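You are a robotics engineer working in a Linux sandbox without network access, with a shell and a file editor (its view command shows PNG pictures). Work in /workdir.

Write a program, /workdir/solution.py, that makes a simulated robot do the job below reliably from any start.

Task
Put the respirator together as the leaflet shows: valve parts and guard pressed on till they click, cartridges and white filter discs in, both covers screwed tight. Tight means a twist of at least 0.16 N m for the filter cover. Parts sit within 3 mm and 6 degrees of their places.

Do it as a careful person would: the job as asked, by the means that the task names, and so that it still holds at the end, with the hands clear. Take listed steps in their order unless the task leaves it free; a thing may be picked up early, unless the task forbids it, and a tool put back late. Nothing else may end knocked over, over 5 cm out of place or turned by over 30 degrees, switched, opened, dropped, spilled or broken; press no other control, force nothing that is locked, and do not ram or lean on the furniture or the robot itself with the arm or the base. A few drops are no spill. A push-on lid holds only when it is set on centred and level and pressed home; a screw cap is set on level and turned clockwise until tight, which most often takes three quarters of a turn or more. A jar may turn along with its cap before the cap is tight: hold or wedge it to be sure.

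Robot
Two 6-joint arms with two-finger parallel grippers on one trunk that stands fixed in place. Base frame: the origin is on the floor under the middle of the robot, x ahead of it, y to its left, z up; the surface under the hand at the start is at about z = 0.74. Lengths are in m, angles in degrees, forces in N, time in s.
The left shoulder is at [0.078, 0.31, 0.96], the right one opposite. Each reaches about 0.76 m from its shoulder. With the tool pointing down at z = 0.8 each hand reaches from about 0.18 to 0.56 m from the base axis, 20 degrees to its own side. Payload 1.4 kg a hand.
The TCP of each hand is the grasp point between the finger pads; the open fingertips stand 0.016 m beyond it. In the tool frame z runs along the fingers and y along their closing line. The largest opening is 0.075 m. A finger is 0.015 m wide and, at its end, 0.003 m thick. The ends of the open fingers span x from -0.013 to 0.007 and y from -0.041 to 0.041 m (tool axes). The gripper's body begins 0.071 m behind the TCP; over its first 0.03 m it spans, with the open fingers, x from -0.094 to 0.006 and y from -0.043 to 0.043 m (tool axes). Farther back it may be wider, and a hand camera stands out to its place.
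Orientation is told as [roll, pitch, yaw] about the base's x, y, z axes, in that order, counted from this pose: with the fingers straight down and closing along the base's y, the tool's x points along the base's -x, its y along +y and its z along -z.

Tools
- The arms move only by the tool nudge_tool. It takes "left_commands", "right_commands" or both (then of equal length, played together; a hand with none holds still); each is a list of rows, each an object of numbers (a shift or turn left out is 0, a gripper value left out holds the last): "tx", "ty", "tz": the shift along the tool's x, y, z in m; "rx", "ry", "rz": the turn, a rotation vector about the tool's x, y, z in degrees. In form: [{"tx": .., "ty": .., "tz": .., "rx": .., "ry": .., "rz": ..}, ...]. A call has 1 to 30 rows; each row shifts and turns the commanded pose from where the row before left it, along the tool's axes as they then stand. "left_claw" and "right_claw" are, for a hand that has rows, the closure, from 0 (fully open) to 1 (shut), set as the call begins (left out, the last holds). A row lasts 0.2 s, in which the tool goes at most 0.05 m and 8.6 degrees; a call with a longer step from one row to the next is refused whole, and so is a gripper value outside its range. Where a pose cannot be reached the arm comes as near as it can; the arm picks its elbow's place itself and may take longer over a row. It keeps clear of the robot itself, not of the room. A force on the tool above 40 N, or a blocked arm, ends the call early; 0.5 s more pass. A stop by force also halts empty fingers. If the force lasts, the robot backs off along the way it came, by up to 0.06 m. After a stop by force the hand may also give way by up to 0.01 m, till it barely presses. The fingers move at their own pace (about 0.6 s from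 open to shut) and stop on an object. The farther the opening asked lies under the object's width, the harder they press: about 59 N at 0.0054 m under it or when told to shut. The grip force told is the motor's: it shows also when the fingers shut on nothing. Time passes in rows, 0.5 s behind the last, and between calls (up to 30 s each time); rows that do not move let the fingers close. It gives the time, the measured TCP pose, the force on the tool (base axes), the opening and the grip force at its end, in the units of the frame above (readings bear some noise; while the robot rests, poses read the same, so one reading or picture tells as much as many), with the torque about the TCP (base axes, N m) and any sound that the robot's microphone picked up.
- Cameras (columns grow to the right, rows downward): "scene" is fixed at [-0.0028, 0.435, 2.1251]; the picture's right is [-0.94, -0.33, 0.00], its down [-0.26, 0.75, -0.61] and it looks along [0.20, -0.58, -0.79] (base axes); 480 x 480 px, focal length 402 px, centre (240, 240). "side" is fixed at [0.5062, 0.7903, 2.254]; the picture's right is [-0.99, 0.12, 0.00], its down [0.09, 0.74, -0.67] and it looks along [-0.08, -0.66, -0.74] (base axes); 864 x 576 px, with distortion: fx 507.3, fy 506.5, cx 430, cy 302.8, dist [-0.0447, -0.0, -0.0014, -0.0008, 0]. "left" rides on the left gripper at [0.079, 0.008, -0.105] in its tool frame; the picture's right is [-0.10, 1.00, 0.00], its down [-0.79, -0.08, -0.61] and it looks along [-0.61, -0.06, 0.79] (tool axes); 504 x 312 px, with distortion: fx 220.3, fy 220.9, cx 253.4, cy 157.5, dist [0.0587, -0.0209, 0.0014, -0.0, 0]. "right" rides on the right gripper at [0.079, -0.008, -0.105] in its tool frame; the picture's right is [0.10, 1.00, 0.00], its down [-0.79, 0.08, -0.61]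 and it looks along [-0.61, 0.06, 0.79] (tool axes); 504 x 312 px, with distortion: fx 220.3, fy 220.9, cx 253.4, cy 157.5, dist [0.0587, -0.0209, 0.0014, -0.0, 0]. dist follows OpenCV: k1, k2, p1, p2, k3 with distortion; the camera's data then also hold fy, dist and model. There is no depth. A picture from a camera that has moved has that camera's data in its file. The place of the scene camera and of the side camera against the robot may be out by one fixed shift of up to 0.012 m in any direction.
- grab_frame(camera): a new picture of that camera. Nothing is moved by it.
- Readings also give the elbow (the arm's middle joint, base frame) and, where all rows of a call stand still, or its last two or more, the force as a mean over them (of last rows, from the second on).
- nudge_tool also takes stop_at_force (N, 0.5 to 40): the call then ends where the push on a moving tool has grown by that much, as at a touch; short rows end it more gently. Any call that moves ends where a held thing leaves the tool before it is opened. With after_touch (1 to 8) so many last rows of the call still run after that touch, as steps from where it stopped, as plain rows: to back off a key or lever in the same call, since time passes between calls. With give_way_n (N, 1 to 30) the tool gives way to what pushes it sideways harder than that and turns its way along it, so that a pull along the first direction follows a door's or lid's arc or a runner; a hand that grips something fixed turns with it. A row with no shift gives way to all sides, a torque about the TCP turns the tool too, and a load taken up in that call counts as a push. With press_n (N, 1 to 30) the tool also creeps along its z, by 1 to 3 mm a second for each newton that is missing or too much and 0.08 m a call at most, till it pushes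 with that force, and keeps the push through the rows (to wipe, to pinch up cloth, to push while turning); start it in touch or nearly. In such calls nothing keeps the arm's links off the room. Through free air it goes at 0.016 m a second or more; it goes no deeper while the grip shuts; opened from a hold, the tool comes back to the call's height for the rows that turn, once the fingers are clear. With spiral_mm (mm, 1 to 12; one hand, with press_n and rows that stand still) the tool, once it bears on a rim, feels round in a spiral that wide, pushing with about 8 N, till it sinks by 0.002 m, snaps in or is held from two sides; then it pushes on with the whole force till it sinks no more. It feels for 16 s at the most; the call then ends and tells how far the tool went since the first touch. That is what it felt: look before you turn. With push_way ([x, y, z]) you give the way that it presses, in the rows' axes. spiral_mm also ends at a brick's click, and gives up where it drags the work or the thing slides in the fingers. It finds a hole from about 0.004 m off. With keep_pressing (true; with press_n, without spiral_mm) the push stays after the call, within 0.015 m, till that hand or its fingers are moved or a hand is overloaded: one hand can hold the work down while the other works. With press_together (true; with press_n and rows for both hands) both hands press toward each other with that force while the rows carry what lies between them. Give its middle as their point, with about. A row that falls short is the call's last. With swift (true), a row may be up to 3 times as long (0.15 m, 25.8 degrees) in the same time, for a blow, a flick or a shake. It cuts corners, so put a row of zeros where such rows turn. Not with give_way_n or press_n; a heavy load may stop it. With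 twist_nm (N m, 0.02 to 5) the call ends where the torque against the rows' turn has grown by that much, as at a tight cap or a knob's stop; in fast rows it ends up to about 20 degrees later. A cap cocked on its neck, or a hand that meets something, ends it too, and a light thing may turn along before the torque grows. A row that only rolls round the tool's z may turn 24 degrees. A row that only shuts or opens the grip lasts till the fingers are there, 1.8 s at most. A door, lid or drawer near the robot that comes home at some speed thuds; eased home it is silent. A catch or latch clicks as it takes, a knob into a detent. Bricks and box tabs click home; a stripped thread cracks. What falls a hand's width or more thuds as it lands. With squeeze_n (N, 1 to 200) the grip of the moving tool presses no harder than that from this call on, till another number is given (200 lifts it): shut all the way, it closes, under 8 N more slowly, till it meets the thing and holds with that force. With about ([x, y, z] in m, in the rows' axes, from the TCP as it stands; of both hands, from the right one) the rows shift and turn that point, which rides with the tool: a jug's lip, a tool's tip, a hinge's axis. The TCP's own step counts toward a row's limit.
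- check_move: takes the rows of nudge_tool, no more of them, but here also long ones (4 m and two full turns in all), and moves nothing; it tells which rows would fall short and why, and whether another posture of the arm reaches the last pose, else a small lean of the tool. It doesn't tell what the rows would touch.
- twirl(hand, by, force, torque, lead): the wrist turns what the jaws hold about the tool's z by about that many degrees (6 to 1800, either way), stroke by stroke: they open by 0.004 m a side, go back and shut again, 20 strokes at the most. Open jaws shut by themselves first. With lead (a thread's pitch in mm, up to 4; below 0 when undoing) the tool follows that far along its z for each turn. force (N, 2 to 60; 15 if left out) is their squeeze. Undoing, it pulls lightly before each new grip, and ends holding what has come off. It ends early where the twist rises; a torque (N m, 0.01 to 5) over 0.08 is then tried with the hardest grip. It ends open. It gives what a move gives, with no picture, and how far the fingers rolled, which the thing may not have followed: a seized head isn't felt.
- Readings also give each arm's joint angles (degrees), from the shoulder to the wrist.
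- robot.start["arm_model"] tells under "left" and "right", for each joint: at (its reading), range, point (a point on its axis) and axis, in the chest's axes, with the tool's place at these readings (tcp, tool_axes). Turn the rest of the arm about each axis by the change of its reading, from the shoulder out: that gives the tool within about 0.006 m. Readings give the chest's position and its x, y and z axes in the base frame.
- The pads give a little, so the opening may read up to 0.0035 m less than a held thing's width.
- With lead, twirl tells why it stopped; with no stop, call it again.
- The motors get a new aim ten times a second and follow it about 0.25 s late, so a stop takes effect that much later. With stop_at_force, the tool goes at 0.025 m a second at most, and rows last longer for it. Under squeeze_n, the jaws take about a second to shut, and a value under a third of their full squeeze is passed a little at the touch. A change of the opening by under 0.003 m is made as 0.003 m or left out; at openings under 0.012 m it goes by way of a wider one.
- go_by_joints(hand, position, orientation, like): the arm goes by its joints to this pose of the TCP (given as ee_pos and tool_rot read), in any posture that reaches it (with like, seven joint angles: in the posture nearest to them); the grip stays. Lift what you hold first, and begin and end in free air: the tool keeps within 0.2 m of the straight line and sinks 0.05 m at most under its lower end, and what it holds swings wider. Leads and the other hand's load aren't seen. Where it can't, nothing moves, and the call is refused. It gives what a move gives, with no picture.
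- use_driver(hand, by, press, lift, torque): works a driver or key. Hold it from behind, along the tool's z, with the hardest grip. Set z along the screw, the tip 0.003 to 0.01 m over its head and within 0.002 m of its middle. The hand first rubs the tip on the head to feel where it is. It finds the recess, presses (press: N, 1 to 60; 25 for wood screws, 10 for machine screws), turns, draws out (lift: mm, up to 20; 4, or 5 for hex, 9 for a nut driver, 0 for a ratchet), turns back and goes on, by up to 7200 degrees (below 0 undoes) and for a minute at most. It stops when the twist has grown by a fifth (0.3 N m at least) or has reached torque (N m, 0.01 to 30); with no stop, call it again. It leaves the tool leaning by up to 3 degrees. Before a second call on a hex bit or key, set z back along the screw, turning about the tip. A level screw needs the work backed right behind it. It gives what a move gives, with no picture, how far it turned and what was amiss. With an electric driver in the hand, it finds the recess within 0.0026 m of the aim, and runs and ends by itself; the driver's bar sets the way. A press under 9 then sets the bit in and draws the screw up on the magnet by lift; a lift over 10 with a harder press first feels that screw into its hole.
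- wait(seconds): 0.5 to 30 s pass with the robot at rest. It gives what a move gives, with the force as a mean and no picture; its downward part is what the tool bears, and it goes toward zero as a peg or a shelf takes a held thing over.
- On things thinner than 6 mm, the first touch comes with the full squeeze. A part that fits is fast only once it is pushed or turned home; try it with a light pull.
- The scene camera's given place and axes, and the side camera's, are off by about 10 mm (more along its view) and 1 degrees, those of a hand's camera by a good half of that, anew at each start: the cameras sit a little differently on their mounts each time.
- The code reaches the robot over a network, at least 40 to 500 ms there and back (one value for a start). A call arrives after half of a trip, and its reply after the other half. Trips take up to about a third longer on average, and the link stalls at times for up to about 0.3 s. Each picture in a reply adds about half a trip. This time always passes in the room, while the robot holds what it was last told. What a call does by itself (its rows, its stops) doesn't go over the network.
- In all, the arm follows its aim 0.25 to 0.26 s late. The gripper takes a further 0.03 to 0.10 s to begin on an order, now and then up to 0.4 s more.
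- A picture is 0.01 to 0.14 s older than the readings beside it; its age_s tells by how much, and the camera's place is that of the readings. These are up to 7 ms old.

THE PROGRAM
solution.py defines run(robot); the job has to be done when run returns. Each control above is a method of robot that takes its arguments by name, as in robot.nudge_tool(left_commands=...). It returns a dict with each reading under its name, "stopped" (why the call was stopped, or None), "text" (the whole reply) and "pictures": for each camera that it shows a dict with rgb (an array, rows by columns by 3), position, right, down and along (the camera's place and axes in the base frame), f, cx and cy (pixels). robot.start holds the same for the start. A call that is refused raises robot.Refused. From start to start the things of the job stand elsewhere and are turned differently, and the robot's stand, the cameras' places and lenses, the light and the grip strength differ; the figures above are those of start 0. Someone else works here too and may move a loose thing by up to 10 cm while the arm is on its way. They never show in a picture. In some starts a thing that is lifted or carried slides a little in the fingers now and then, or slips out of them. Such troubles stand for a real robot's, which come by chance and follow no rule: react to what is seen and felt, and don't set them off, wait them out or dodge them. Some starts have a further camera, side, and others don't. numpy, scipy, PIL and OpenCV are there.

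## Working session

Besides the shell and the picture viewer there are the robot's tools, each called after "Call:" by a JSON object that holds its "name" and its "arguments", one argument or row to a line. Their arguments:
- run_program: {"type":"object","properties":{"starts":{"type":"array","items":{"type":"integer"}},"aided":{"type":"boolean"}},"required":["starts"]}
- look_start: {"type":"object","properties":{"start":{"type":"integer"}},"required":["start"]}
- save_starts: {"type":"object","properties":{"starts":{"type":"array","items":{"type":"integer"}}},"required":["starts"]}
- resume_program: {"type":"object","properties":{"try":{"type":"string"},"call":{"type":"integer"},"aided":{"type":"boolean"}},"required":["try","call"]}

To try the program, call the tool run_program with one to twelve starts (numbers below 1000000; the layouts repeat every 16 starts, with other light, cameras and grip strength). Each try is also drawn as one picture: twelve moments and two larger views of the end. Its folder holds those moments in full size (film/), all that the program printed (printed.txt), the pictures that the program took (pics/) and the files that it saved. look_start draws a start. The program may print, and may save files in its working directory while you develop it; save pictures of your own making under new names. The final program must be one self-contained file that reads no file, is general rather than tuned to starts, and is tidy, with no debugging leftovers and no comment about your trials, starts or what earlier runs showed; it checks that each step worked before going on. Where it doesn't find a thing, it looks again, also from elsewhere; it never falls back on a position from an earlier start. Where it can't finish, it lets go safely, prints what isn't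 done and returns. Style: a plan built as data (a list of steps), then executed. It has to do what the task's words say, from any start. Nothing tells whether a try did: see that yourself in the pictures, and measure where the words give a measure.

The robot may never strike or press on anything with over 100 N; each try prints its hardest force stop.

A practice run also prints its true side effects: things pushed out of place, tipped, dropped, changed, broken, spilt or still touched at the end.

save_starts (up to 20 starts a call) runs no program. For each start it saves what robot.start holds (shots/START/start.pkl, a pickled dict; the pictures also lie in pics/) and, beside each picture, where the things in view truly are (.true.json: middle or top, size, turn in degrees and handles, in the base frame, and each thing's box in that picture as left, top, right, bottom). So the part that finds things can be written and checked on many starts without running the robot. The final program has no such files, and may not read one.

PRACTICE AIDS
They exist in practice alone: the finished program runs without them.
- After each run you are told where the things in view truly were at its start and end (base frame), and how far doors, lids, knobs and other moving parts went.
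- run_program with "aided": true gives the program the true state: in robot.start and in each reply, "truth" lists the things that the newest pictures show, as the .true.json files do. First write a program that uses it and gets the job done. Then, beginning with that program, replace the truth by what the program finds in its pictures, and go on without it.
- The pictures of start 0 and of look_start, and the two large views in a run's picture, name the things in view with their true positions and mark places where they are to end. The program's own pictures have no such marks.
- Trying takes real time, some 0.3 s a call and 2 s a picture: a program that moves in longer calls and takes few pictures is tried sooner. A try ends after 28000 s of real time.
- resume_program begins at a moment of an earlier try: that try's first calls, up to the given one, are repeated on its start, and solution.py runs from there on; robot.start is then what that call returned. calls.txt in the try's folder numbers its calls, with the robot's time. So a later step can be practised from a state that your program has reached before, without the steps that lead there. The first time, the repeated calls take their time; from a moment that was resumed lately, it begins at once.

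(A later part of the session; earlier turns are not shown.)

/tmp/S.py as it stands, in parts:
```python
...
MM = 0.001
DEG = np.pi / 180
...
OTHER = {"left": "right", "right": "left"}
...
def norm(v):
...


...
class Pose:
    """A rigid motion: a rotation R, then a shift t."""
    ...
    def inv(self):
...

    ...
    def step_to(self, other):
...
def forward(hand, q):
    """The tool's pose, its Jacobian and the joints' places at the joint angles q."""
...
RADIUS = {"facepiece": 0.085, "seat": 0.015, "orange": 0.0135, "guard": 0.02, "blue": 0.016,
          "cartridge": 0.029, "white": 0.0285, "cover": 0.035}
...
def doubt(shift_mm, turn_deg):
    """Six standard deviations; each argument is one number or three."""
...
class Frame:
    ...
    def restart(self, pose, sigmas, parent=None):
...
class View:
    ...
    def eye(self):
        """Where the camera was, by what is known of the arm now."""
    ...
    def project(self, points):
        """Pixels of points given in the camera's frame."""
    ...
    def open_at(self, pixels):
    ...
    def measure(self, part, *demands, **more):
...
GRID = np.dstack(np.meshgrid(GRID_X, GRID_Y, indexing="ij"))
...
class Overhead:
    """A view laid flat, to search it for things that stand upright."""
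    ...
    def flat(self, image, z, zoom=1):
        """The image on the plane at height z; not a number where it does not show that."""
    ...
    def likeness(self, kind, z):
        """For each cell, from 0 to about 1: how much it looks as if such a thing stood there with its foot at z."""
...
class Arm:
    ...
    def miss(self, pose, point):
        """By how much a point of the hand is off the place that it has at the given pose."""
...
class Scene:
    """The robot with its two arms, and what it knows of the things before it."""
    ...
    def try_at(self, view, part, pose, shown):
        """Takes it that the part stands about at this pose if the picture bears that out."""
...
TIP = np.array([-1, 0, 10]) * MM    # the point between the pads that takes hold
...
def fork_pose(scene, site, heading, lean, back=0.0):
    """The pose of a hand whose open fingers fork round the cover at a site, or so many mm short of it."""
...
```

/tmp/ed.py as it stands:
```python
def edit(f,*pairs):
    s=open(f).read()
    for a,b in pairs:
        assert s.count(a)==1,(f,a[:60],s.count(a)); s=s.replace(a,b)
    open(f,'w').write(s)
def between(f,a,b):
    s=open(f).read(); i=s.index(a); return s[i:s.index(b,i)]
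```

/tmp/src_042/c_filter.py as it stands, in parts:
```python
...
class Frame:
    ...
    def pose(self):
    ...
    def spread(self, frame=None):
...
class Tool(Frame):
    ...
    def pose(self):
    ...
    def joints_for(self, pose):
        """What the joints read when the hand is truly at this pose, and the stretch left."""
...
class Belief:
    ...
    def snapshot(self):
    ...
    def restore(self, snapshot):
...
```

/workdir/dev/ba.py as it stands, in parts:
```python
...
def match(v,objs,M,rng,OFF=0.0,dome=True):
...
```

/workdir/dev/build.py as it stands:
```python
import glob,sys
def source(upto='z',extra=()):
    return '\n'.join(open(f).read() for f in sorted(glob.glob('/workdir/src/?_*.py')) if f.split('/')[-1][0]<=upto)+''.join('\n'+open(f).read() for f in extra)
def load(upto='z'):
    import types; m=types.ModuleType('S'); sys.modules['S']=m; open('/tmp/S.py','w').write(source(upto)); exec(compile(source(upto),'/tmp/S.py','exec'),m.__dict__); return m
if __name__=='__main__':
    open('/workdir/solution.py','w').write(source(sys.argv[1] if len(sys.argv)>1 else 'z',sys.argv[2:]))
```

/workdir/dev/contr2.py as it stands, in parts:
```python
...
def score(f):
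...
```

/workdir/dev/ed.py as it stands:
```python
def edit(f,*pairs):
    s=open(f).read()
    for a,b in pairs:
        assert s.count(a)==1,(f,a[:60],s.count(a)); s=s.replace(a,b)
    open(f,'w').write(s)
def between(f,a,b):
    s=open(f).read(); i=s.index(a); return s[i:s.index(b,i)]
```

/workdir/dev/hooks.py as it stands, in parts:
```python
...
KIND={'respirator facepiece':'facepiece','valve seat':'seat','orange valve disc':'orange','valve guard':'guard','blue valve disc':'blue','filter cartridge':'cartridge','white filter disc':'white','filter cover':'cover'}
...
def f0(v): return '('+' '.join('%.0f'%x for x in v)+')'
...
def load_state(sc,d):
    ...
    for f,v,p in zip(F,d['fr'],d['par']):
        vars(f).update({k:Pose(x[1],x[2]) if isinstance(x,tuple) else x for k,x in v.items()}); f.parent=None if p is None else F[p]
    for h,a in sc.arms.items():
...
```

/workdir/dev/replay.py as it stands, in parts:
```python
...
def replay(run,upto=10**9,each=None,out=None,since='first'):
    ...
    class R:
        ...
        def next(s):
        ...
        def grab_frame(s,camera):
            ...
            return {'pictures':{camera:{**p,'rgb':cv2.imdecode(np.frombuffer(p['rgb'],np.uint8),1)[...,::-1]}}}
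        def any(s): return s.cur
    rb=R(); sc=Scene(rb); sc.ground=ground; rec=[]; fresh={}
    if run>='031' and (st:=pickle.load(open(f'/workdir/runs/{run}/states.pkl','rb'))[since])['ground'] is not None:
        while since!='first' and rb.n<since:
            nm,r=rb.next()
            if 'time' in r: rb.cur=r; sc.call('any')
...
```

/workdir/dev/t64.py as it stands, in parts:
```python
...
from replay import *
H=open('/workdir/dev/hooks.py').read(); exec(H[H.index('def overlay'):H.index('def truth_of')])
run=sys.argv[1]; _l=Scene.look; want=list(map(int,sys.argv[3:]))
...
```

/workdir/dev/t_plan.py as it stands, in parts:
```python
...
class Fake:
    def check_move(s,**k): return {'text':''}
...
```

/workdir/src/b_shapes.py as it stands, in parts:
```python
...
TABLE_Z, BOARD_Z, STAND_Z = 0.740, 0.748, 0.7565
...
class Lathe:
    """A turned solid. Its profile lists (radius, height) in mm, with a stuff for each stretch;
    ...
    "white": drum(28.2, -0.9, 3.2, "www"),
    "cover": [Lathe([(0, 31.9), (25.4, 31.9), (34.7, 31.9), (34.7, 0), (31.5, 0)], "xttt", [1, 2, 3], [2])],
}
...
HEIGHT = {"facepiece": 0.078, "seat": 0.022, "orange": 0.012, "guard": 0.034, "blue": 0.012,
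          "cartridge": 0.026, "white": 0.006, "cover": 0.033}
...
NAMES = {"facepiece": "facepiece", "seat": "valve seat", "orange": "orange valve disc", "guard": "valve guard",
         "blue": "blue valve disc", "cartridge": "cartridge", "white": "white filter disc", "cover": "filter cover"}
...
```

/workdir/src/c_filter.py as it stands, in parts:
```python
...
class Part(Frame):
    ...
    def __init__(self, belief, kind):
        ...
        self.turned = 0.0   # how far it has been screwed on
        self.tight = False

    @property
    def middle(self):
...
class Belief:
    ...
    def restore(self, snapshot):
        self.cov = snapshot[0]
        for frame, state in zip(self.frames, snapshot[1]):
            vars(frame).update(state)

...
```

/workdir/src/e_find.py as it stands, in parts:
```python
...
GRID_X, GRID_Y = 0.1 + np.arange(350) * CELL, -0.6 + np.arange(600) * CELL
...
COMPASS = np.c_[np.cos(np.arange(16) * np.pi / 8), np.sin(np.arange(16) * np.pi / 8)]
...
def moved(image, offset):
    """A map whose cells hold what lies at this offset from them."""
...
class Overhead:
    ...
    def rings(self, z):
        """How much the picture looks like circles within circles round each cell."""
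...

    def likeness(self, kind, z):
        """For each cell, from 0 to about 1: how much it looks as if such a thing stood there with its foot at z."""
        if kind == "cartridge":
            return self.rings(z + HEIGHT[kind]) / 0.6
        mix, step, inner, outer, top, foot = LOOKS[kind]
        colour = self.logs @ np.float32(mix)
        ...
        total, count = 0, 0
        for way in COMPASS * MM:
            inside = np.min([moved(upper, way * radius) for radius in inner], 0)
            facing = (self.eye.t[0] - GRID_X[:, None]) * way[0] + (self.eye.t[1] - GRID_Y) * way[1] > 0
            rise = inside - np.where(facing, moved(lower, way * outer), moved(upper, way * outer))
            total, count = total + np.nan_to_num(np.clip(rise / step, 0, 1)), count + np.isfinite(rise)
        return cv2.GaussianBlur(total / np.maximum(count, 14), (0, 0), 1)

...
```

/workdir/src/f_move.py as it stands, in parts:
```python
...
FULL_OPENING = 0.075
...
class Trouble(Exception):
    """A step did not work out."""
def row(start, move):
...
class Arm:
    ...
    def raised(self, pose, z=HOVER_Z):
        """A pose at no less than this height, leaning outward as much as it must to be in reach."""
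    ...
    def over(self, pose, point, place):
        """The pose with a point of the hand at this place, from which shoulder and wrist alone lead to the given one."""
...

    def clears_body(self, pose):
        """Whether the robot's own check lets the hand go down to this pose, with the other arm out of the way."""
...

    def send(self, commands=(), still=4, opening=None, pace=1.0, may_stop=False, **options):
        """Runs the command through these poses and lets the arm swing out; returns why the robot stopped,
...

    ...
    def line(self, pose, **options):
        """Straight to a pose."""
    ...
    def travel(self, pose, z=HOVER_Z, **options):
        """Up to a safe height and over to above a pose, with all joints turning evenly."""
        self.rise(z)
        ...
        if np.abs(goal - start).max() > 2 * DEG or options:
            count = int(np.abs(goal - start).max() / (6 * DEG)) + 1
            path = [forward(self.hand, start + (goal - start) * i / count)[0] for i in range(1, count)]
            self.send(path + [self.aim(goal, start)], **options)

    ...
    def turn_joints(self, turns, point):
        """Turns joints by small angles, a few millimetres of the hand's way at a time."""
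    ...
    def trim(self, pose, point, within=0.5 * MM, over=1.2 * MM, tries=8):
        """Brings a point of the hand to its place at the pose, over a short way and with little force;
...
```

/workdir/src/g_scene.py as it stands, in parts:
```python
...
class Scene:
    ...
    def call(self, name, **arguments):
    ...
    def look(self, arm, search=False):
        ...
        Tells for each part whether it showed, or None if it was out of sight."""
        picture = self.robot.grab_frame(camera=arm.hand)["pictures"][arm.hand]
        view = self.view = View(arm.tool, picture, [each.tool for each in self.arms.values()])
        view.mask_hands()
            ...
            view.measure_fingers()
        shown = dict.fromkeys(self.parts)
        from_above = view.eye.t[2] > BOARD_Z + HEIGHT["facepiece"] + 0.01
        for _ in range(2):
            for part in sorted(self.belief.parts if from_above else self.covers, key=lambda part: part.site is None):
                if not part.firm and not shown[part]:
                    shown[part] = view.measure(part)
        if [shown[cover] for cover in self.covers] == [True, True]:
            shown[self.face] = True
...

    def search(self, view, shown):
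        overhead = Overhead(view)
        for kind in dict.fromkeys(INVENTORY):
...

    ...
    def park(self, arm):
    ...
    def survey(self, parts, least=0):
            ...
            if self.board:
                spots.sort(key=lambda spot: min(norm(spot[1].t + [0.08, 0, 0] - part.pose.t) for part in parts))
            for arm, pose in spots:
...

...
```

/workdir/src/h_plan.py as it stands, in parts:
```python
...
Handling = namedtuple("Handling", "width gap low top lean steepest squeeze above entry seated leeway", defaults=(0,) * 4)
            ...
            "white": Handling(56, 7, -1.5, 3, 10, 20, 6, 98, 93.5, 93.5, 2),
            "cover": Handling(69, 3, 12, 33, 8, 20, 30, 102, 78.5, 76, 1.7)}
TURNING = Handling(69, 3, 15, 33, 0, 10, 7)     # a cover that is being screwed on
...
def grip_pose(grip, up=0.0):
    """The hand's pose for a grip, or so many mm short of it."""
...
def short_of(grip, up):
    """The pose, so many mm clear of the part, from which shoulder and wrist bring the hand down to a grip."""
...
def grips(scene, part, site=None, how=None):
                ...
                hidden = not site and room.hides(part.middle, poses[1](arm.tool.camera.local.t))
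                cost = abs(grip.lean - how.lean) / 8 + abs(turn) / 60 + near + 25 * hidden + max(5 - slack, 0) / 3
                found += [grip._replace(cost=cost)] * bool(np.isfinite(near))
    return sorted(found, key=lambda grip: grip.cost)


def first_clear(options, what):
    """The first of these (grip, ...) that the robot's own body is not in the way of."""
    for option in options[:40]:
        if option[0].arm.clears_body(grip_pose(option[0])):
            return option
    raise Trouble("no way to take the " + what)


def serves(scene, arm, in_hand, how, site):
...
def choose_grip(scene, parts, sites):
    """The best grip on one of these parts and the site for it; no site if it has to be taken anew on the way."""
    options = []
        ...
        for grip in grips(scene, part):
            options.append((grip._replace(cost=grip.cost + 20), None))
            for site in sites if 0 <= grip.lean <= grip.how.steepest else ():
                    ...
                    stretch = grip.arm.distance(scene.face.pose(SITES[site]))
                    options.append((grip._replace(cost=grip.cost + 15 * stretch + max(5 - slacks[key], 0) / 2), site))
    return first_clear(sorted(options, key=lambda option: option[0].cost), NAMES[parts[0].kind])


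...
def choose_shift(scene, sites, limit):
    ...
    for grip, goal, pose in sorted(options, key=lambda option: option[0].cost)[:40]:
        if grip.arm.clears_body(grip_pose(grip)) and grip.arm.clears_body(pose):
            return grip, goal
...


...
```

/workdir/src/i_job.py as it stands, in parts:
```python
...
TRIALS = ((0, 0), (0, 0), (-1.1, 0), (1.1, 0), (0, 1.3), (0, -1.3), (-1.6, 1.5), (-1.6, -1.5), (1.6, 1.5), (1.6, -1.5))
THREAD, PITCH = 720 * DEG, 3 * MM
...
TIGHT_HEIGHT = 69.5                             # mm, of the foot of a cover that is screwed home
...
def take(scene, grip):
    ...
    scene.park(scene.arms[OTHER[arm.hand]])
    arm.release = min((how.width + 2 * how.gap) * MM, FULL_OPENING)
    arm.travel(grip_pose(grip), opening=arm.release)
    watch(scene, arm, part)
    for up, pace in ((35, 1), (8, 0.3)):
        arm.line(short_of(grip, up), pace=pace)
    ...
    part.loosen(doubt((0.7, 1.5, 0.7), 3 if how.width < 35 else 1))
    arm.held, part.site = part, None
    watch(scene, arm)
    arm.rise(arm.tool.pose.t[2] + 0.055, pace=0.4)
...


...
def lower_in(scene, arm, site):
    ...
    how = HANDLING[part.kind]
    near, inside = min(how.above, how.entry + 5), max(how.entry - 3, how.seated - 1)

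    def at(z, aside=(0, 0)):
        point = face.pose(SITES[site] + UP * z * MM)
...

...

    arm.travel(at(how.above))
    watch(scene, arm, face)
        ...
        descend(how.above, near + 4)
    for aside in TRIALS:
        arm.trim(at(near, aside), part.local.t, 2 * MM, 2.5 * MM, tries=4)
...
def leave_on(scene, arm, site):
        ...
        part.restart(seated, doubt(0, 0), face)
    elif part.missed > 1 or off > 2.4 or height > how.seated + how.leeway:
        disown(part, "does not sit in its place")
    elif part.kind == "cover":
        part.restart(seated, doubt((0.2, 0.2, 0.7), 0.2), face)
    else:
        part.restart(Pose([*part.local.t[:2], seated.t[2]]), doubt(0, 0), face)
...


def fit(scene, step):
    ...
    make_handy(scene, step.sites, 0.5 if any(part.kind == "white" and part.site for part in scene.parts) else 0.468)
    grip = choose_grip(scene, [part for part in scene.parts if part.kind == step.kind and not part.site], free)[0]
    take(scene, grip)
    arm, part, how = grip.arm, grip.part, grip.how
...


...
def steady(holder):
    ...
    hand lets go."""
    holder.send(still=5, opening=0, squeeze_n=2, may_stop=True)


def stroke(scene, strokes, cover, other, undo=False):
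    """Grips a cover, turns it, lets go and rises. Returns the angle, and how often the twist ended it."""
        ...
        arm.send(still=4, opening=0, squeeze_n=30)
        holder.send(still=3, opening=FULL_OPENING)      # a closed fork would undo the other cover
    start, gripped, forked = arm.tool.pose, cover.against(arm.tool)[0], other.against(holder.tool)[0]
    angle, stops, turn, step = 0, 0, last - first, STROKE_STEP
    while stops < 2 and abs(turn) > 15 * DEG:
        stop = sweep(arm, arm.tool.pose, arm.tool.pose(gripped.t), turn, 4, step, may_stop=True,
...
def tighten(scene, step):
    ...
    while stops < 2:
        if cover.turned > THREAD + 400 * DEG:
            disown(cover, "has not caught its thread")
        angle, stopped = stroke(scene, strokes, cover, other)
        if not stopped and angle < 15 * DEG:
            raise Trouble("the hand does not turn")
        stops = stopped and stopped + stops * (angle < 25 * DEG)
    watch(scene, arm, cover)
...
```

```bash
cd /workdir && rm -rf /tmp/src_046 && cp -r src /tmp/src_046 && cat > /tmp/e1.py <<'EOF'
import sys; sys.path.insert(0,'/workdir/dev')
from ed import *
edit('src/b_shapes.py',
 ('''    "cover": [Lathe([(0, 31.9), (25.4, 31.9), (34.7, 31.9), (34.7, 0), (31.5, 0)], "xttt", [1, 2, 3], [2])],''',
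  '''    "cover": [Lathe([(0, 30.1), (25.3, 30.1), (25.3, 32.5), (33.8, 32.5), (34.9, 28), (34.9, 0), (31.5, 0)],
                    "xttttt", [1, 2, 3, 5], [4])],'''))
edit('src/c_filter.py',
 ("        self.cov = snapshot[0]\n","        self.cov = snapshot[0].copy()\n"),
 ("        self.tight = False\n","        self.tight = False\n        self.fumbled = []   # the hand, heading and lean of each grip on it that has failed\n"))
edit('src/f_move.py',
 (between('src/f_move.py','    def clears_body','    def send(self'),'''    def clears_body(self, *poses):
        """Whether the robot's own check lets the hand go down through these poses, with the other arm out of the way."""
        self.scene.park(self.scene.arms[OTHER[self.hand]])
        path = [forward(self.hand, self.tool.joints_for(pose)[0])[0] for pose in (self.raised(poses[-1]), *poses)]
        rows = [row(start, start.step_to(goal)) for start, goal in zip([self.command] + path, path)]
        return "no clear posture" not in self.scene.robot.check_move(**{self.hand + "_commands": rows})["text"]

'''),
 ('''        """Up to a safe height and over to above a pose, with all joints turning evenly."""''',
  '''        """Up to a safe height and over to above a pose, with all joints starting and stopping gently."""'''),
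 ('''            count = int(np.abs(goal - start).max() / (6 * DEG)) + 1
            path = [forward(self.hand, start + (goal - start) * i / count)[0] for i in range(1, count)]
''','''            shares = np.sin(np.linspace(0, np.pi / 2, int(np.abs(goal - start).max() / (4.5 * DEG)) + 4)[1:-1]) ** 2
            path = [forward(self.hand, start + (goal - start) * share)[0] for share in shares]
'''))
edit('src/g_scene.py',
 ('''        picture = self.robot.grab_frame(camera=arm.hand)["pictures"][arm.hand]
''','''        self.call("wait", seconds=0.5)
        picture = self.robot.grab_frame(camera=arm.hand)["pictures"][arm.hand]
'''),
 ('''        shown = dict.fromkeys(self.parts)
        from_above = view.eye.t[2] > BOARD_Z + HEIGHT["facepiece"] + 0.01
        for _ in range(2):
            for part in sorted(self.belief.parts if from_above else self.covers, key=lambda part: part.site is None):
                if not part.firm and not shown[part]:
                    shown[part] = view.measure(part)
''','''        from_above = view.eye.t[2] > BOARD_Z + HEIGHT["facepiece"] + 0.01
        parts = [part for part in (self.belief.parts if from_above else self.covers) if not part.firm]
        shown = dict.fromkeys(self.parts) | self.match(view, sorted(parts, key=lambda part: part.site is None))
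'''),
 ('''    def search(self, view, shown):
''','''    def match(self, view, parts):
        """Measures these parts in a view. While the camera's place among them is in doubt, a false first match
        would spoil the rest: then each is tried as the first, and the outcome in which most show is kept."""
        before, outcomes = self.belief.snapshot(), []
        in_doubt = len(parts) > 1 and min(np.trace(part.spread(view.camera)[:3, :3]) for part in parts) > (8 * MM) ** 2
        for first in range(len(parts) if in_doubt else 1):
            self.belief.restore(before)
            shown = {}
            for part in (parts[first:] + parts[:first]) * 2:
                shown[part] = shown.get(part) or view.measure(part)
                if first and not shown[parts[first]]:
                    break
            else:
                lead = list(shown.values()).count(True) - list(shown.values()).count(False)
                if not in_doubt or False not in shown.values() or lead > 2:
                    return shown
                outcomes.append((lead, shown, self.belief.snapshot()))
        lead, shown, after = max(outcomes, key=lambda outcome: outcome[0])
        self.belief.restore(after if lead > 0 else before)
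        return shown if lead > 0 else {part: seen and None for part, seen in shown.items()}

    def search(self, view, shown):
'''),
 ("spots.sort(key=lambda spot: min(norm(spot[1].t + [0.08, 0, 0] - part.pose.t) for part in parts))",
  "spots.sort(key=lambda spot: min((norm(spot[1].t + [0.08, 0, 0] - part.pose.t) for part in parts), default=0))"))
edit('src/h_plan.py',
 ('"cover": Handling(69, 3, 12, 33, 8, 20, 30, 102, 78.5, 76, 1.7)','"cover": Handling(69, 3, 12, 33, 8, 20, 30, 102, 78.7, 75.5, 1.9)'),
 ('''                cost = abs(grip.lean - how.lean) / 8 + abs(turn) / 60 + near + 25 * hidden + max(5 - slack, 0) / 3
''','''                failed = sum(hand == arm.hand and abs(heading - grip.heading) < 25 * DEG and abs(lean - grip.lean) < 10
                             for hand, heading, lean in part.fumbled)
                cost = (abs(grip.lean - how.lean) / 8 + abs(turn) / 60 + near + 25 * hidden + max(5 - slack, 0) / 3
                        + 3 * failed)
'''),
 ('''def first_clear(options, what):
    """The first of these (grip, ...) that the robot's own body is not in the way of."""
    for option in options[:40]:
        if option[0].arm.clears_body(grip_pose(option[0])):
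            return option
    raise Trouble("no way to take the " + what)

''','''def way_is_clear(grip):
    """Whether the robot's own body is out of the way to a grip."""
    return grip.arm.clears_body(short_of(grip, 35), short_of(grip, 8), grip_pose(grip))

'''),
 ('''    return first_clear(sorted(options, key=lambda option: option[0].cost), NAMES[parts[0].kind])
''','''    for grip in sorted(options, key=lambda grip: grip.cost)[:60]:
        if way_is_clear(grip):
            return grip
    raise Trouble("no way to take the " + NAMES[parts[0].kind])
'''),
 ('''    """The best grip on one of these parts and the site for it; no site if it has to be taken anew on the way."""''',
  '''    """The best grip on one of these parts; if possible, one that serves to fit it at one of the sites."""'''),
 ("options.append((grip._replace(cost=grip.cost + 20), None))","options.append(grip._replace(cost=grip.cost + 20))"),
 ("options.append((grip._replace(cost=grip.cost + 15 * stretch + max(5 - slacks[key], 0) / 2), site))","options.append(grip._replace(cost=grip.cost + 15 * stretch + max(5 - slacks[key], 0) / 2))"),
 ("        if grip.arm.clears_body(grip_pose(grip)) and grip.arm.clears_body(pose):","        if way_is_clear(grip) and grip.arm.clears_body(pose):"))
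edit('src/i_job.py',
 ('''    arm.release = min((how.width + 2 * how.gap) * MM, FULL_OPENING)
    arm.travel(grip_pose(grip), opening=arm.release)
''','''    arm.release = min((how.width + 2 * how.gap) * MM, FULL_OPENING)
    part.fumbled.append((arm.hand, grip.heading, grip.lean))
    arm.travel(grip_pose(grip), opening=arm.release)
'''),
 ("    arm.held, part.site = part, None\n","    arm.held, part.site, part.fumbled = part, None, []\n"),
 ("if part.kind == step.kind and not part.site], free)[0]\n","if part.kind == step.kind and not part.site], free)\n"),
 (between('src/i_job.py','    arm.travel(at(how.above))','    for aside in TRIALS'),'''    def short(up):
        return arm.over(at(landing), part.local.t, at(how.above + up)(part.local.t))

    def tilt():
        """How far from level the part will land, if from here on only shoulder and wrist move."""
        landed = arm.over(arm.tool.pose, part.local.t, at(landing)(part.local.t)) @ part.local
        return norm(landed.R[:2, 2]) / DEG

    arm.travel(at(how.above))
    watch(scene, arm, face)
    for up, pace in ((20, 1), (6, 0.25)):
        arm.line(short(up), pace=pace)
        watch(scene, arm, face)
    for tries_left in range(5, -1, -1):
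        if part.missed > 2:
            raise Trouble(f"the {NAMES[part.kind]} has slipped")
        if tilt() < how.level or tries_left < 2:
            if how.above > near:
                arm.trim(at(how.above + 1), part.local.t, over=2.5 * MM)
                watch(scene, arm, face)
                descend(how.above, near + 4)
            if tilt() < 1.8 * how.level or tries_left < 2:
                break
            arm.trim(at(how.above + 6), part.local.t, 2 * MM, 3 * MM, tries=3)
        arm.turn_joints(arm.tool.joints_for(short(6))[0] - arm.tool.q, part.local.t)
        watch(scene, arm, face)
'''),
 ("    near, inside = min(how.above, how.entry + 5), max(how.entry - 3, how.seated - 1)\n",
  "    near, inside = min(how.above, how.entry + 5), max(how.entry - 3, how.seated - 1)\n    landing = (how.entry + how.seated) / 2\n"),
 )
EOF
python3 /tmp/e1.py && grep -n "level" src/h_plan.py src/i_job.py | head -20
```

```text
src/i_job.py:110:    scene.level(part, BOARD_Z)
src/i_job.py:172:        """How far from level the part will land, if from here on only shoulder and wrist move."""
src/i_job.py:184:        if tilt() < how.level or tries_left < 2:
src/i_job.py:189:            if tilt() < 1.8 * how.level or tries_left < 2:
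src/i_job.py:246:    """An easy grip lets the cover settle level; after a first little turn it stays on."""
src/i_job.py:414:    scene.level(scene.face, BOARD_Z)
```

```bash
cd /workdir && cat > /tmp/e2.py <<'EOF'
import sys; sys.path.insert(0,'/workdir/dev')
from ed import *
edit('src/i_job.py',
 (between('src/i_job.py','    def tilt():','    for aside in TRIALS'),'''    def tilt():
        """By how many mm one side of the part will land before the other, if only shoulder and wrist move."""
        landed = arm.over(arm.tool.pose, part.local.t, at(landing)(part.local.t)) @ part.local
        return norm(landed.R[:2, 2]) * 2 * RADIUS[part.kind] / MM

    arm.travel(at(how.above))
    watch(scene, arm, face)
    for up, pace in ((20, 1), (6, 0.25)):
        arm.line(short(up), pace=pace)
        watch(scene, arm, face)
    for last in (False, False, True):
        for _ in range(3):
            if tilt() > 1:
                arm.turn_joints(arm.tool.joints_for(short(6))[0] - arm.tool.q, part.local.t)
                watch(scene, arm, face)
        if part.missed > 2:
            raise Trouble(f"the {NAMES[part.kind]} has slipped")
        if how.above > near:
            arm.trim(at(how.above + 1), part.local.t, over=2.5 * MM)
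            watch(scene, arm, face)
            descend(how.above, near + 4)
        if last or tilt() < 2.2:
            break
        arm.trim(at(how.above + 6), part.local.t, 2 * MM, 3 * MM, tries=3)
'''),
 ('''    elif part.missed > 1 or off > 2.4 or height > how.seated + how.leeway:
        disown(part, "does not sit in its place")
    elif part.kind == "cover":
        part.restart(seated, doubt((0.2, 0.2, 0.7), 0.2), face)
''','''    elif part.kind == "cover" and off < 4 and height < how.seated + 6:
        part.restart(seated, doubt((0.2, 0.2, 1), 0.2), face)
    elif part.missed > 1 or off > 2.4 or height > how.seated + how.leeway:
        disown(part, "does not sit in its place")
'''),
 ('''    holder.send(still=5, opening=0, squeeze_n=2, may_stop=True)
''','''    holder.send(still=5, opening=0, squeeze_n=2, may_stop=True)
    if holder.tool.opening < 58 * MM:
        raise Trouble("the fork has lost the cover")
'''),
 ('''        holder.send(still=3, opening=FULL_OPENING)      # a closed fork would undo the other cover
''','''        holder.send(still=3, opening=FULL_OPENING)      # a closed fork would undo the other cover
        if holder.miss(fork_pose(scene, *strokes.fork), TIP) @ holder.tool.pose.R[:, 2] > 4 * MM:
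            holder.line(fork_pose(scene, *strokes.fork), pace=0.2)
'''),
 ('''        if cover.turned > THREAD + 400 * DEG:
            disown(cover, "has not caught its thread")
''','''        if cover.turned > THREAD + 400 * DEG:
            cover.turned = THREAD
            if place_on(scene, cover, cover.site)[1] > TIGHT_HEIGHT + 4:
                disown(cover, "has not caught its thread")
            raise Trouble("the cover does not come tight")
'''))
edit('dev/replay.py',
 ("        def any(s): return s.cur\n","        def any(s): return s.cur\n        def wait(s,seconds):\n            if L[s.i][0]=='wait': s.cur=s.next()[1]\n            return getattr(s,'cur',s.start)\n"))
edit('dev/hooks.py',
 ("        vars(f).update({k:Pose","        vars(f).update({k:Pose"))
EOF
python3 /tmp/e2.py && cd dev && OMP_NUM_THREADS=1 python3 t64.py 044_start44 40 2>&1 | cut -c1-260
```

```text
5 l (-0.1 -1.3 -0.0 0.2 0.2 -0.5)  co(8 -6 -4) wh(2 -5 1) or(-4 -8 -2) se(-3 -6 -1)
7 l (-0.0 -1.1 -0.4 0.6 0.3 -0.4)  wh(1 -14 -0) bl(8 2 -2) bl(1 -9 -2)
9 l (0.2 0.8 -1.0 -0.6 -0.0 0.5)  co(8 -4 -4) wh(7 -4 -0) wh(5 -12 -1) bl(6 -4 -3) bl(5 -9 -3) or(4 -5 -1) se(5 -5 -0)
11 l (0.7 0.2 0.2 -1.8 0.4 0.9)  fa(4 -5 0) co(8 -6 -1) co(6 -11 -1) ca(8 -6 -2) wh(8 -5 1) bl(5 -9 -4) or(6 -6 -2) se(6 -6 -2)
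13 l (0.7 0.3 -0.1 -1.3 0.3 1.0)  fa(3 -6 0) co(7 -6 -0) ca(7 -6 -2) wh(7 -6 1)
15 l (0.8 0.4 -0.1 -1.4 0.2 1.0)  fa(2 -7 -0) co(7 -7 -0) ca(7 -7 -2) wh(7 -6 1) bl(6 -5 -1)
18 r (-1.2 0.3 0.3 -0.8 0.8 2.3)  co(7 -3 -1) ca(8 -4 -2) wh(6 -6 1) bl(6 -5 -2) or(6 -4 -2) se(7 -4 -1)
20 r (-1.4 0.0 0.4 -0.1 0.8 2.5)  co(7 -5 -0) wh(6 -5 2) bl(6 -4 -1) or(4 -6 -2) gu(2 -5 -0) se(5 -5 -1)
22 r (-0.9 0.6 -0.4 0.3 1.0 2.9)  co(7 -3 -0) co(4 -6 -2) ca(7 -3 -1) wh(6 -3 2) wh(4 -6 1) bl(6 -2 -1) bl(5 -5 -2) or(5 -4 -1) gu(4 -4 -1) se(5 -3 -0)
24 r (-0.7 0.6 -0.5 0.7 1.0 3.3)  fa(2 -6 -0) co(6 -5 0) co(0 -6 -0) ca(5 -5 -0) ca(3 -6 -2) wh(6 -4 2) bl(5 -3 0) or(3 -5 0)
26 r (-0.7 0.4 -0.4 0.9 1.0 3.5)  fa(1 -8 -0) co(-3 -8 -0) ca(-0 -7 0) wh(-2 -7 3)
28 r (-0.7 0.4 -0.4 0.8 1.0 3.5)  fa(1 -8 -0) ca(0 -7 -0) wh(-2 -6 4) bl(-1 -6 1) or(1 -6 1) gu(1 -5 1) se(2 -5 2)
31 l (0.7 0.4 -0.6 -0.7 0.1 0.7)  fa(1 -8 -0) co(6 -7 0) ca(5 -7 0) bl(4 -5 1) or(1 -6 1) se(2 -5 2)
33 l (0.7 0.5 -0.8 -0.6 0.1 0.6)  co(6 -7 0) co(-3 -8 -1) ca(5 -6 0) ca(-0 -7 -0) wh(5 -6 3) bl(4 -5 1) bl(-1 -6 1) or(1 -6 1) gu(0 -5 1) se(2 -5 2)
35 l (0.7 0.5 -0.8 -0.6 0.1 0.6)  fa(1 -8 -0) co(6 -7 0) co(-3 -9 -0) ca(5 -7 0) ca(-0 -7 0)! wh(5 -6 3) wh(-3 -7 4) bl(4 -5 1) bl(-1 -6 1) or(1 -6 1) gu(1 -5 1) se(2 -5 2)
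37 l (0.7 0.4 -0.7 -0.7 0.2 0.7)  fa(1 -8 -0) co(6 -7 0) co(-3 -8 -0) ca(4 -6 0) ca(-0 -7 0)! wh(5 -6 3) or(1 -6 1) se(2 -5 2)
40 l (0.7 0.4 -0.5 -0.7 0.2 0.8)  co(5 -6 1) wh(4 -6 3)
```

```bash
cd /workdir && grep -E '^(>>|!!)|heard|REFUSED|END' runs/044_start42/log.txt | cut -c1-150 | head -40; cd dev;  OMP_NUM_THREADS=1 python3 t64.py 044_start42 30 11 13 15 2>&1 | cut -c1-200; python3 - <<'EOF'
import cv2,numpy as np
im=[cv2.imread('/tmp/o%d.jpg'%n) for n in (11,13,15)]
cv2.imwrite('/tmp/m.jpg',np.vstack([np.hstack(im[:2]),np.hstack([im[2],0*im[2]])]))
EOF
```

```text
>> #0 find  t=0 real=0
!! #122 find: cannot find the cartridge
>> #122 recover  t=283 real=192
>> #122 fit press the valve seat into the small port t=283 real=192
>> #125 take right facepiece lean 22 turn 87 cost 0.5 t=287 real=196
>> #155 put_down (430 114 822) t=324 real=229
>> #177 take right seat lean 12 turn -10 cost 7.8 t=356 real=279
>> #200 lower_in port in hand(3.2 -0.2 22.4)(-13 0 -56) t=384 real=303
>> #225 press_home  t=410 real=342
   #229 nudge_tool {'heard': 'snap'}
>> #235 fit press the orange disc onto the seat's pin t=426 real=376
>> #237 take left orange lean 12 turn 0 cost 7.0 t=434 real=380
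>> #259 lower_in port in hand(-1.0 -0.3 18.4)(-12 1 -56) t=464 real=410
>> #280 press_home  t=485 real=444
   #285 nudge_tool {'heard': 'snap'}
>> #291 fit press the guard on t=503 real=476
>> #293 take right guard lean 12 turn 0 cost 7.6 t=509 real=480
>> #314 lower_in port in hand(4.8 0.1 33.0)(-12 -0 -56) t=535 real=504
>> #349 press_home  t=570 real=556
   #352 nudge_tool {'heard': 'snap'}
>> #358 fit press a blue disc onto the pin in one cup t=584 real=579
>> #361 take left facepiece lean 10 turn 35 cost 0.4 t=592 real=584
>> #388 put_down (365 15 822) t=624 real=615
>> #418 take left blue lean 18 turn -29 cost 6.8 t=657 real=702
   #431 go_by_joints {'heard': 'pop'}
>> #440 lower_in second cup in hand(0.9 -0.2 22.0)(-18 -0 -54) t=685 real=745
!! #443 lower_in: the facepiece has moved
!! #443 fit: the facepiece has moved
>> #443 recover  t=690 real=753
>> #443 fit press a blue disc onto the pin in one cup t=690 real=753
>> #462 put_down (365 124 770) t=741 real=814
>> #480 take right blue lean 18 turn -10 cost 6.1 t=770 real=850
>> #502 lower_in first cup in hand(4.0 -0.2 17.5)(-21 -0 -53) t=800 real=875
!! #532 lower_in: the facepiece has moved
!! #532 fit: the facepiece has moved
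>> #532 recover  t=832 real=928
>> #533 fit press a blue disc onto the pin in one cup t=835 real=934
>> #546 put_down (419 -260 764) t=862 real=968
>> #561 take right blue lean 18 turn 0 cost 5.9 t=884 real=997
>> #580 lower_in first cup in hand(0.9 -0.3 18.4)(-19 -0 -54) t=907 real=1021
5 l (-0.1 -1.8 -0.2 0.4 0.9 -0.6)  co(11 -5 -1) co(-5 -11 -0) bl(-0 -5 -0) or(-3 -8 -1) se(3 -11 -3)
7 l (0.1 0.2 -1.0 -1.1 0.6 -0.2)  co(6 -16 -1) bl(10 -7 -2) or(6 -9 0) se(9 -9 -1)
9 l (0.3 -0.1 -0.5 -1.0 0.9 0.8)  co(9 -2 -1) co(11 -10 -5) wh(10 -1 -1) bl(6 -3 -0) or(7 -4 -1) se(8 -3 -1)
11 l (0.7 -0.3 0.2 -1.7 1.2 1.0)  fa(6 -3 -0) co(8 -3 2) co(9 -9 -4) or(7 -4 -2) se(8 -3 -1)
13 l (0.6 -0.5 0.6 -1.9 1.3 1.1)  fa(7 -1 -0) co(7 -2 3) wh(8 -1 3)
15 l (0.7 -0.3 0.3 -1.7 1.2 1.1)  fa(6 -2 -0) co(7 -2 2) wh(8 -2 3) bl(7 -2 -1) se(7 -3 -1)
18 r (-1.4 3.0 -2.1 2.5 1.0 -3.7)  co(8 -4 2) co(6 -9 -3) wh(7 -4 3) wh(4 -10 -2) bl(5 -3 -0) or(5 -4 -2) se(6 -3 -1)
20 r (-2.0 1.1 -0.7 3.4 1.1 -3.5)  co(7 -11 2) co(-2 -15 -3) wh(6 -8 3) wh(-6 -15 0) bl(2 -6 0) or(-1 -8 -1) gu(-4 -10 0)
22 r (-1.9 0.6 -0.0 3.3 1.1 -3.0)  fa(-4 -16 -0) co(6 -17 3) co(-9 -16 -1) ca(-9 -12 -0) wh(4 -13 5) wh(-13 -15 1) bl(-0 -10 2) bl(-14 -19 -2) or(-5 -11 1) gu(-7 -11 0) se(-2 -11 2)
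24 r (-1.8 0.6 0.3 3.0 1.2 -2.7)  fa(-5 -17 -0) co(5 -19 2) co(-12 -16 -0) wh(3 -14 4) bl(-17 -20 -2)
27 r (-1.7 0.6 0.3 3.3 1.3 -2.5)  fa(-6 -18 -0) co(-13 -17 1) bl(-19 -21 -1)
29 r (-1.8 0.6 0.3 3.4 1.3 -2.5)  fa(-6 -18 -0) co(-13 -17 0) ca(-12 -13 0) wh(-17 -15 3) or(-7 -13 1) gu(-10 -13 1)
```

View /tmp/m.jpg

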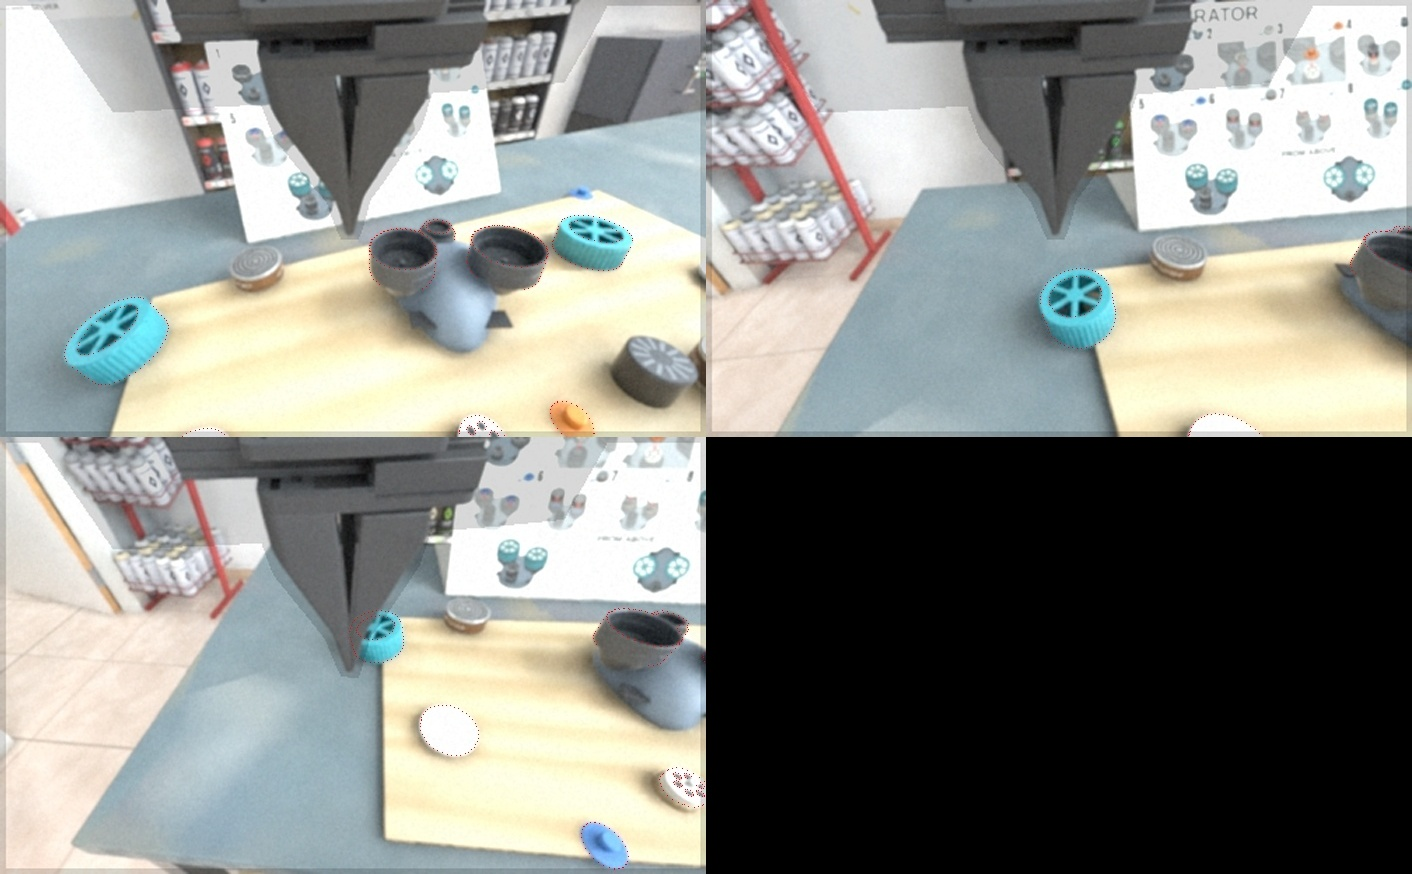

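```bash
cd /workdir/dev && cat > t65.py <<'EOF'
"""t65.py run upto kind: detector score at the true places of a kind in each search view, and the outline's share there"""
from replay import *
import S
run,upto,kind=sys.argv[1],int(sys.argv[2]),sys.argv[3]; _s=Scene.search
def search(sc,view,shown):
    T=[t for t in sc.robot.start['truth'] if KIND.get(t['name'])==kind]
    known=[(p.middle-min([t for t in sc.robot.start['truth'] if KIND.get(t['name'])==p.kind],key=lambda t:norm(t['centre']-p.middle))['centre']) for p in sc.belief.parts]
    off=np.median(known,0) if known else np.zeros(3)
    o=Overhead(view); z=BOARD_Z+(0.005 if kind=='white' else -0.001); score=o.likeness(kind,z); out=[]
    for t in T:
        c=np.array(t['centre'])+off; near=np.linalg.norm(GRID-c[:2],axis=2)<0.02
        px=view.project(view.eye.inv()(c)[None])
        if not view.open_at(px)[0] or view.eye.inv()(c)[2]<0.02: continue
        k=np.where(near,score,-1).argmax(); pl=GRID.reshape(-1,2)[k]
        b=sc.belief.snapshot(); part=next(p for p in sc.parts if p.kind==kind)
        for p in sc.parts:
            if p.kind==kind: p.seen=0
        ok=sc.try_at(view,part,Pose([*pl,z]),shown); sh=np.mean(view.found.get(part,0)); sc.belief.restore(b)
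        out.append('%s d%.0f score %.2f off %.0f %s %.2f'%(f0(np.array(t['centre'])*1000),1000*norm(c-view.eye.t),score.flat[k],1000*norm(pl-c[:2]),ok,sh))
    others=np.where(np.all([np.linalg.norm(GRID-(np.array(t['centre'])+off)[:2],axis=2)>0.04 for t in T],0),score,0).max()
    print(sc.robot.n,' | '.join(out),'else %.2f'%others)
    return _s(sc,view,shown)
Scene.search=search
if len(sys.argv)>4: exec(open(sys.argv[4]).read(),S.__dict__)
replay(run,upto)
EOF
OMP_NUM_THREADS=1 python3 t65.py 044_start42 122 cartridge 2>&1 | cut -c1-200 | head -50
```

```text
5  else 0.57
7 (635 170 761) d570 score 0.25 off 20 True 0.89 | (390 -190 761) d486 score 0.52 off 9 False 0.53 else 0.72
9 (635 170 761) d486 score 0.43 off 9 False 0.76 | (390 -190 761) d424 score 0.58 off 5 True 0.88 else 0.67
11 (635 170 761) d394 score 0.46 off 2 False 0.70 else 0.81
13 (635 170 761) d394 score 0.51 off 2 True 0.84 else 0.51
15 (635 170 761) d483 score 0.39 off 13 True 0.86 else 0.54
18  else 0.52
20  else 0.43
22 (390 -190 761) d333 score 1.21 off 2 True 0.96 else 0.70
24 (635 170 761) d469 score 0.66 off 14 False 0.75 else 0.53
27  else 0.63
29 (390 -190 761) d308 score 1.46 off 3 True 0.93 else 0.64
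31 (390 -190 761) d307 score 1.46 off 5 True 0.93 else 0.62
34 (635 170 761) d387 score 0.50 off 12 True 0.88 else 0.49
37  else 0.62
39 (635 170 761) d466 score 0.64 off 7 True 0.87 else 0.71
42 (390 -190 761) d486 score 0.62 off 10 False 0.76 else 0.71
44 (635 170 761) d469 score 0.40 off 2 False 0.74 | (390 -190 761) d421 score 0.63 off 1 True 0.91 else 0.71
47 (390 -190 761) d331 score 0.85 off 4 True 0.94 else 0.71
50 (635 170 761) d471 score 0.38 off 5 True 0.92 else 0.43
53  else 0.49
55 (635 170 761) d717 score 0.00 off 13 False 0.38 | (390 -190 761) d377 score 0.59 off 5 True 0.87 else 0.43
58 (635 170 761) d378 score 0.49 off 9 False 0.79 else 0.73
60  else 0.57
63  else 0.36
65 (390 -190 761) d310 score 1.01 off 0 True 0.93 else 0.44
67 (390 -190 761) d337 score 1.34 off 6 True 0.87 else 0.53
69 (635 170 761) d487 score 0.62 off 12 False 0.83 else 0.71
72 (635 170 761) d424 score 0.44 off 7 False 0.74 | (390 -190 761) d454 score 0.62 off 4 True 0.89 else 0.72
75 (635 170 761) d736 score 0.27 off 7 False 0.30 | (390 -190 761) d368 score 1.24 off 7 True 0.96 else 0.44
77 (635 170 761) d516 score 0.60 off 9 False 0.82 | (390 -190 761) d283 score 1.07 off 5 True 0.97 else 0.74
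80 (390 -190 761) d513 score 0.59 off 5 False 0.67 else 0.61
82 (635 170 761) d346 score 0.47 off 8 True 0.90 else 0.67
84 (635 170 761) d394 score 0.61 off 12 True 0.88 else 0.47
86 (635 170 761) d469 score 0.43 off 8 False 0.36 else 0.46
88  else 0.56
90 (635 170 761) d369 score 0.46 off 13 True 0.84 else 0.47
93  else 0.71
96 (635 170 761) d464 score 0.36 off 9 False 0.81 else 0.52
99 (635 170 761) d439 score 0.62 off 10 False 0.62 else 0.75
101 (635 170 761) d604 score 0.37 off 18 False 0.43 | (390 -190 761) d288 score 1.47 off 4 True 0.90 else 0.57
104 (635 170 761) d481 score 0.40 off 5 False 0.65 | (390 -190 761) d382 score 0.73 off 7 True 0.86 else 0.64
107 (390 -190 761) d344 score 1.02 off 5 True 0.96 else 0.71
110 (390 -190 761) d455 score 0.60 off 9 False 0.76 else 0.52
113 (390 -190 761) d362 score 1.11 off 6 False 0.69 else 0.44
116 (635 170 761) d389 score 0.46 off 9 False 0.41 else 0.73
119  else 0.52
122  else 0.63
```

```bash
cd /workdir && cat > /tmp/e3.py <<'EOF'
import sys; sys.path.insert(0,'/workdir/dev')
from ed import *
edit('src/e_find.py',
 ('''    def likeness(self, kind, z):
''','''    def facing(self, way):
        """For each cell, the cosine between a compass direction and the way to the camera."""
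        toward = self.eye.t[:2] - GRID
        return toward @ way / np.maximum(np.linalg.norm(toward, axis=2), MM)

    def band(self, z):
        """How much of a cartridge's brown band shows on the near side of each cell."""
        top, wall, floor = (self.flat(self.logs @ np.float32([1, -1, 0]), z + up * MM) for up in (26, 13, 0))
        total, count = 0, 0
        for way in COMPASS:
            rise = moved(wall, way * 29 * MM) - np.maximum(moved(top, way * 18 * MM), moved(floor, way * 38 * MM))
            near = (self.facing(way) > 0.45) & np.isfinite(rise)
            total, count = total + np.where(near, np.clip(rise / 0.1, 0, 1), 0), count + near
        return cv2.GaussianBlur(total / np.maximum(count, 5), (0, 0), 1)

    def likeness(self, kind, z):
'''),
 ("            return self.rings(z + HEIGHT[kind]) / 0.6\n","            return np.maximum(self.rings(z + HEIGHT[kind]) / 0.6, self.band(z))\n"),
 ('''        for way in COMPASS * MM:
            inside = np.min([moved(upper, way * radius) for radius in inner], 0)
            facing = (self.eye.t[0] - GRID_X[:, None]) * way[0] + (self.eye.t[1] - GRID_Y) * way[1] > 0
            rise = inside - np.where(facing, moved(lower, way * outer), moved(upper, way * outer))
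''','''        for way in COMPASS * MM:
            inside = np.min([moved(upper, way * radius) for radius in inner], 0)
            rise = inside - np.where(self.facing(way) > 0, moved(lower, way * outer), moved(upper, way * outer))
'''))
EOF
python3 /tmp/e3.py; cd dev; cat > /tmp/x.py <<'EOF'
_lk=Overhead.likeness
def lk(s,kind,z): return s.band(z) if kind=='cartridge' else _lk(s,kind,z)
Overhead.likeness=lk
EOF
OMP_NUM_THREADS=1 python3 t65.py 044_start42 60 cartridge /tmp/x.py 2>&1 | cut -c1-200 | head -50 & OMP_NUM_THREADS=1 python3 t65.py 044_start45 30 cartridge /tmp/x.py > /tmp/b.txt 2>&1; wait; cut -c1-200 /tmp/b.txt
```

```text
5  else 0.91
7 (635 170 761) d570 score 0.00 off 19 True 0.84 | (390 -190 761) d486 score 0.98 off 12 False 0.67 else 0.87
9 (635 170 761) d486 score 0.91 off 5 False 0.80 | (390 -190 761) d424 score 0.98 off 5 True 0.85 else 0.84
11 (635 170 761) d394 score 0.91 off 3 False 0.69 else 0.76
13 (635 170 761) d394 score 0.78 off 7 True 0.85 else 0.72
15 (635 170 761) d483 score 0.92 off 7 True 0.88 else 0.83
18  else 0.60
20  else 0.74
22 (390 -190 761) d333 score 0.38 off 10 True 0.95 else 0.79
24 (635 170 761) d469 score 0.99 off 13 False 0.80 else 0.71
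27  else 0.81
29 (390 -190 761) d308 score 0.51 off 5 True 0.92 else 0.76
31 (390 -190 761) d307 score 0.59 off 3 True 0.93 else 0.72
34 (635 170 761) d387 score 0.84 off 17 True 0.84 else 0.77
37  else 0.80
39 (635 170 761) d466 score 0.99 off 11 True 0.85 else 0.68
42 (390 -190 761) d487 score 0.99 off 15 False 0.81 else 0.82
44 (635 170 761) d469 score 0.93 off 8 False 0.75 | (390 -190 761) d421 score 1.00 off 7 True 0.94 else 0.89
47 (390 -190 761) d332 score 0.30 off 4 True 0.94 else 0.80
50 (635 170 761) d472 score 0.96 off 7 True 0.88 else 0.86
53  else 0.74
55 (635 170 761) d717 score 0.00 off 20 False 0.40 | (390 -190 761) d377 score 0.65 off 4 True 0.84 else 0.59
58 (635 170 761) d379 score 0.95 off 10 False 0.81 else 0.78
60  else 0.89
5 (550 179 761) d495 score 0.77 off 15 True 0.87 | (572 -142 761) d668 score 0.07 off 20 False 0.18 else 0.54
7 (550 179 761) d482 score 0.94 off 4 True 0.87 else 0.69
9 (550 179 761) d403 score 0.94 off 5 False 0.76 | (572 -142 761) d462 score 0.99 off 5 True 0.97 else 0.75
11 (550 179 761) d318 score 0.84 off 1 True 0.95 | (572 -142 761) d423 score 0.65 off 14 False 0.80 else 0.48
13 (550 179 761) d325 score 0.92 off 3 True 0.96 else 0.38
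15 (550 179 761) d397 score 0.93 off 4 True 0.86 else 0.71
18 (550 179 761) d691 score 0.63 off 14 False 0.30 else 0.56
20 (572 -142 761) d513 score 0.97 off 4 True 0.90 else 0.79
22 (550 179 761) d477 score 0.99 off 2 False 0.83 | (572 -142 761) d416 score 0.90 off 2 True 0.84 else 0.79
24 (550 179 761) d447 score 0.48 off 20 True 0.88 | (572 -142 761) d331 score 0.95 off 3 False 0.71 else 0.57
26 (572 -142 761) d359 score 0.97 off 3 False 0.77 else 0.91
28 (572 -142 761) d432 score 0.95 off 7 False 0.79 else 0.50
```

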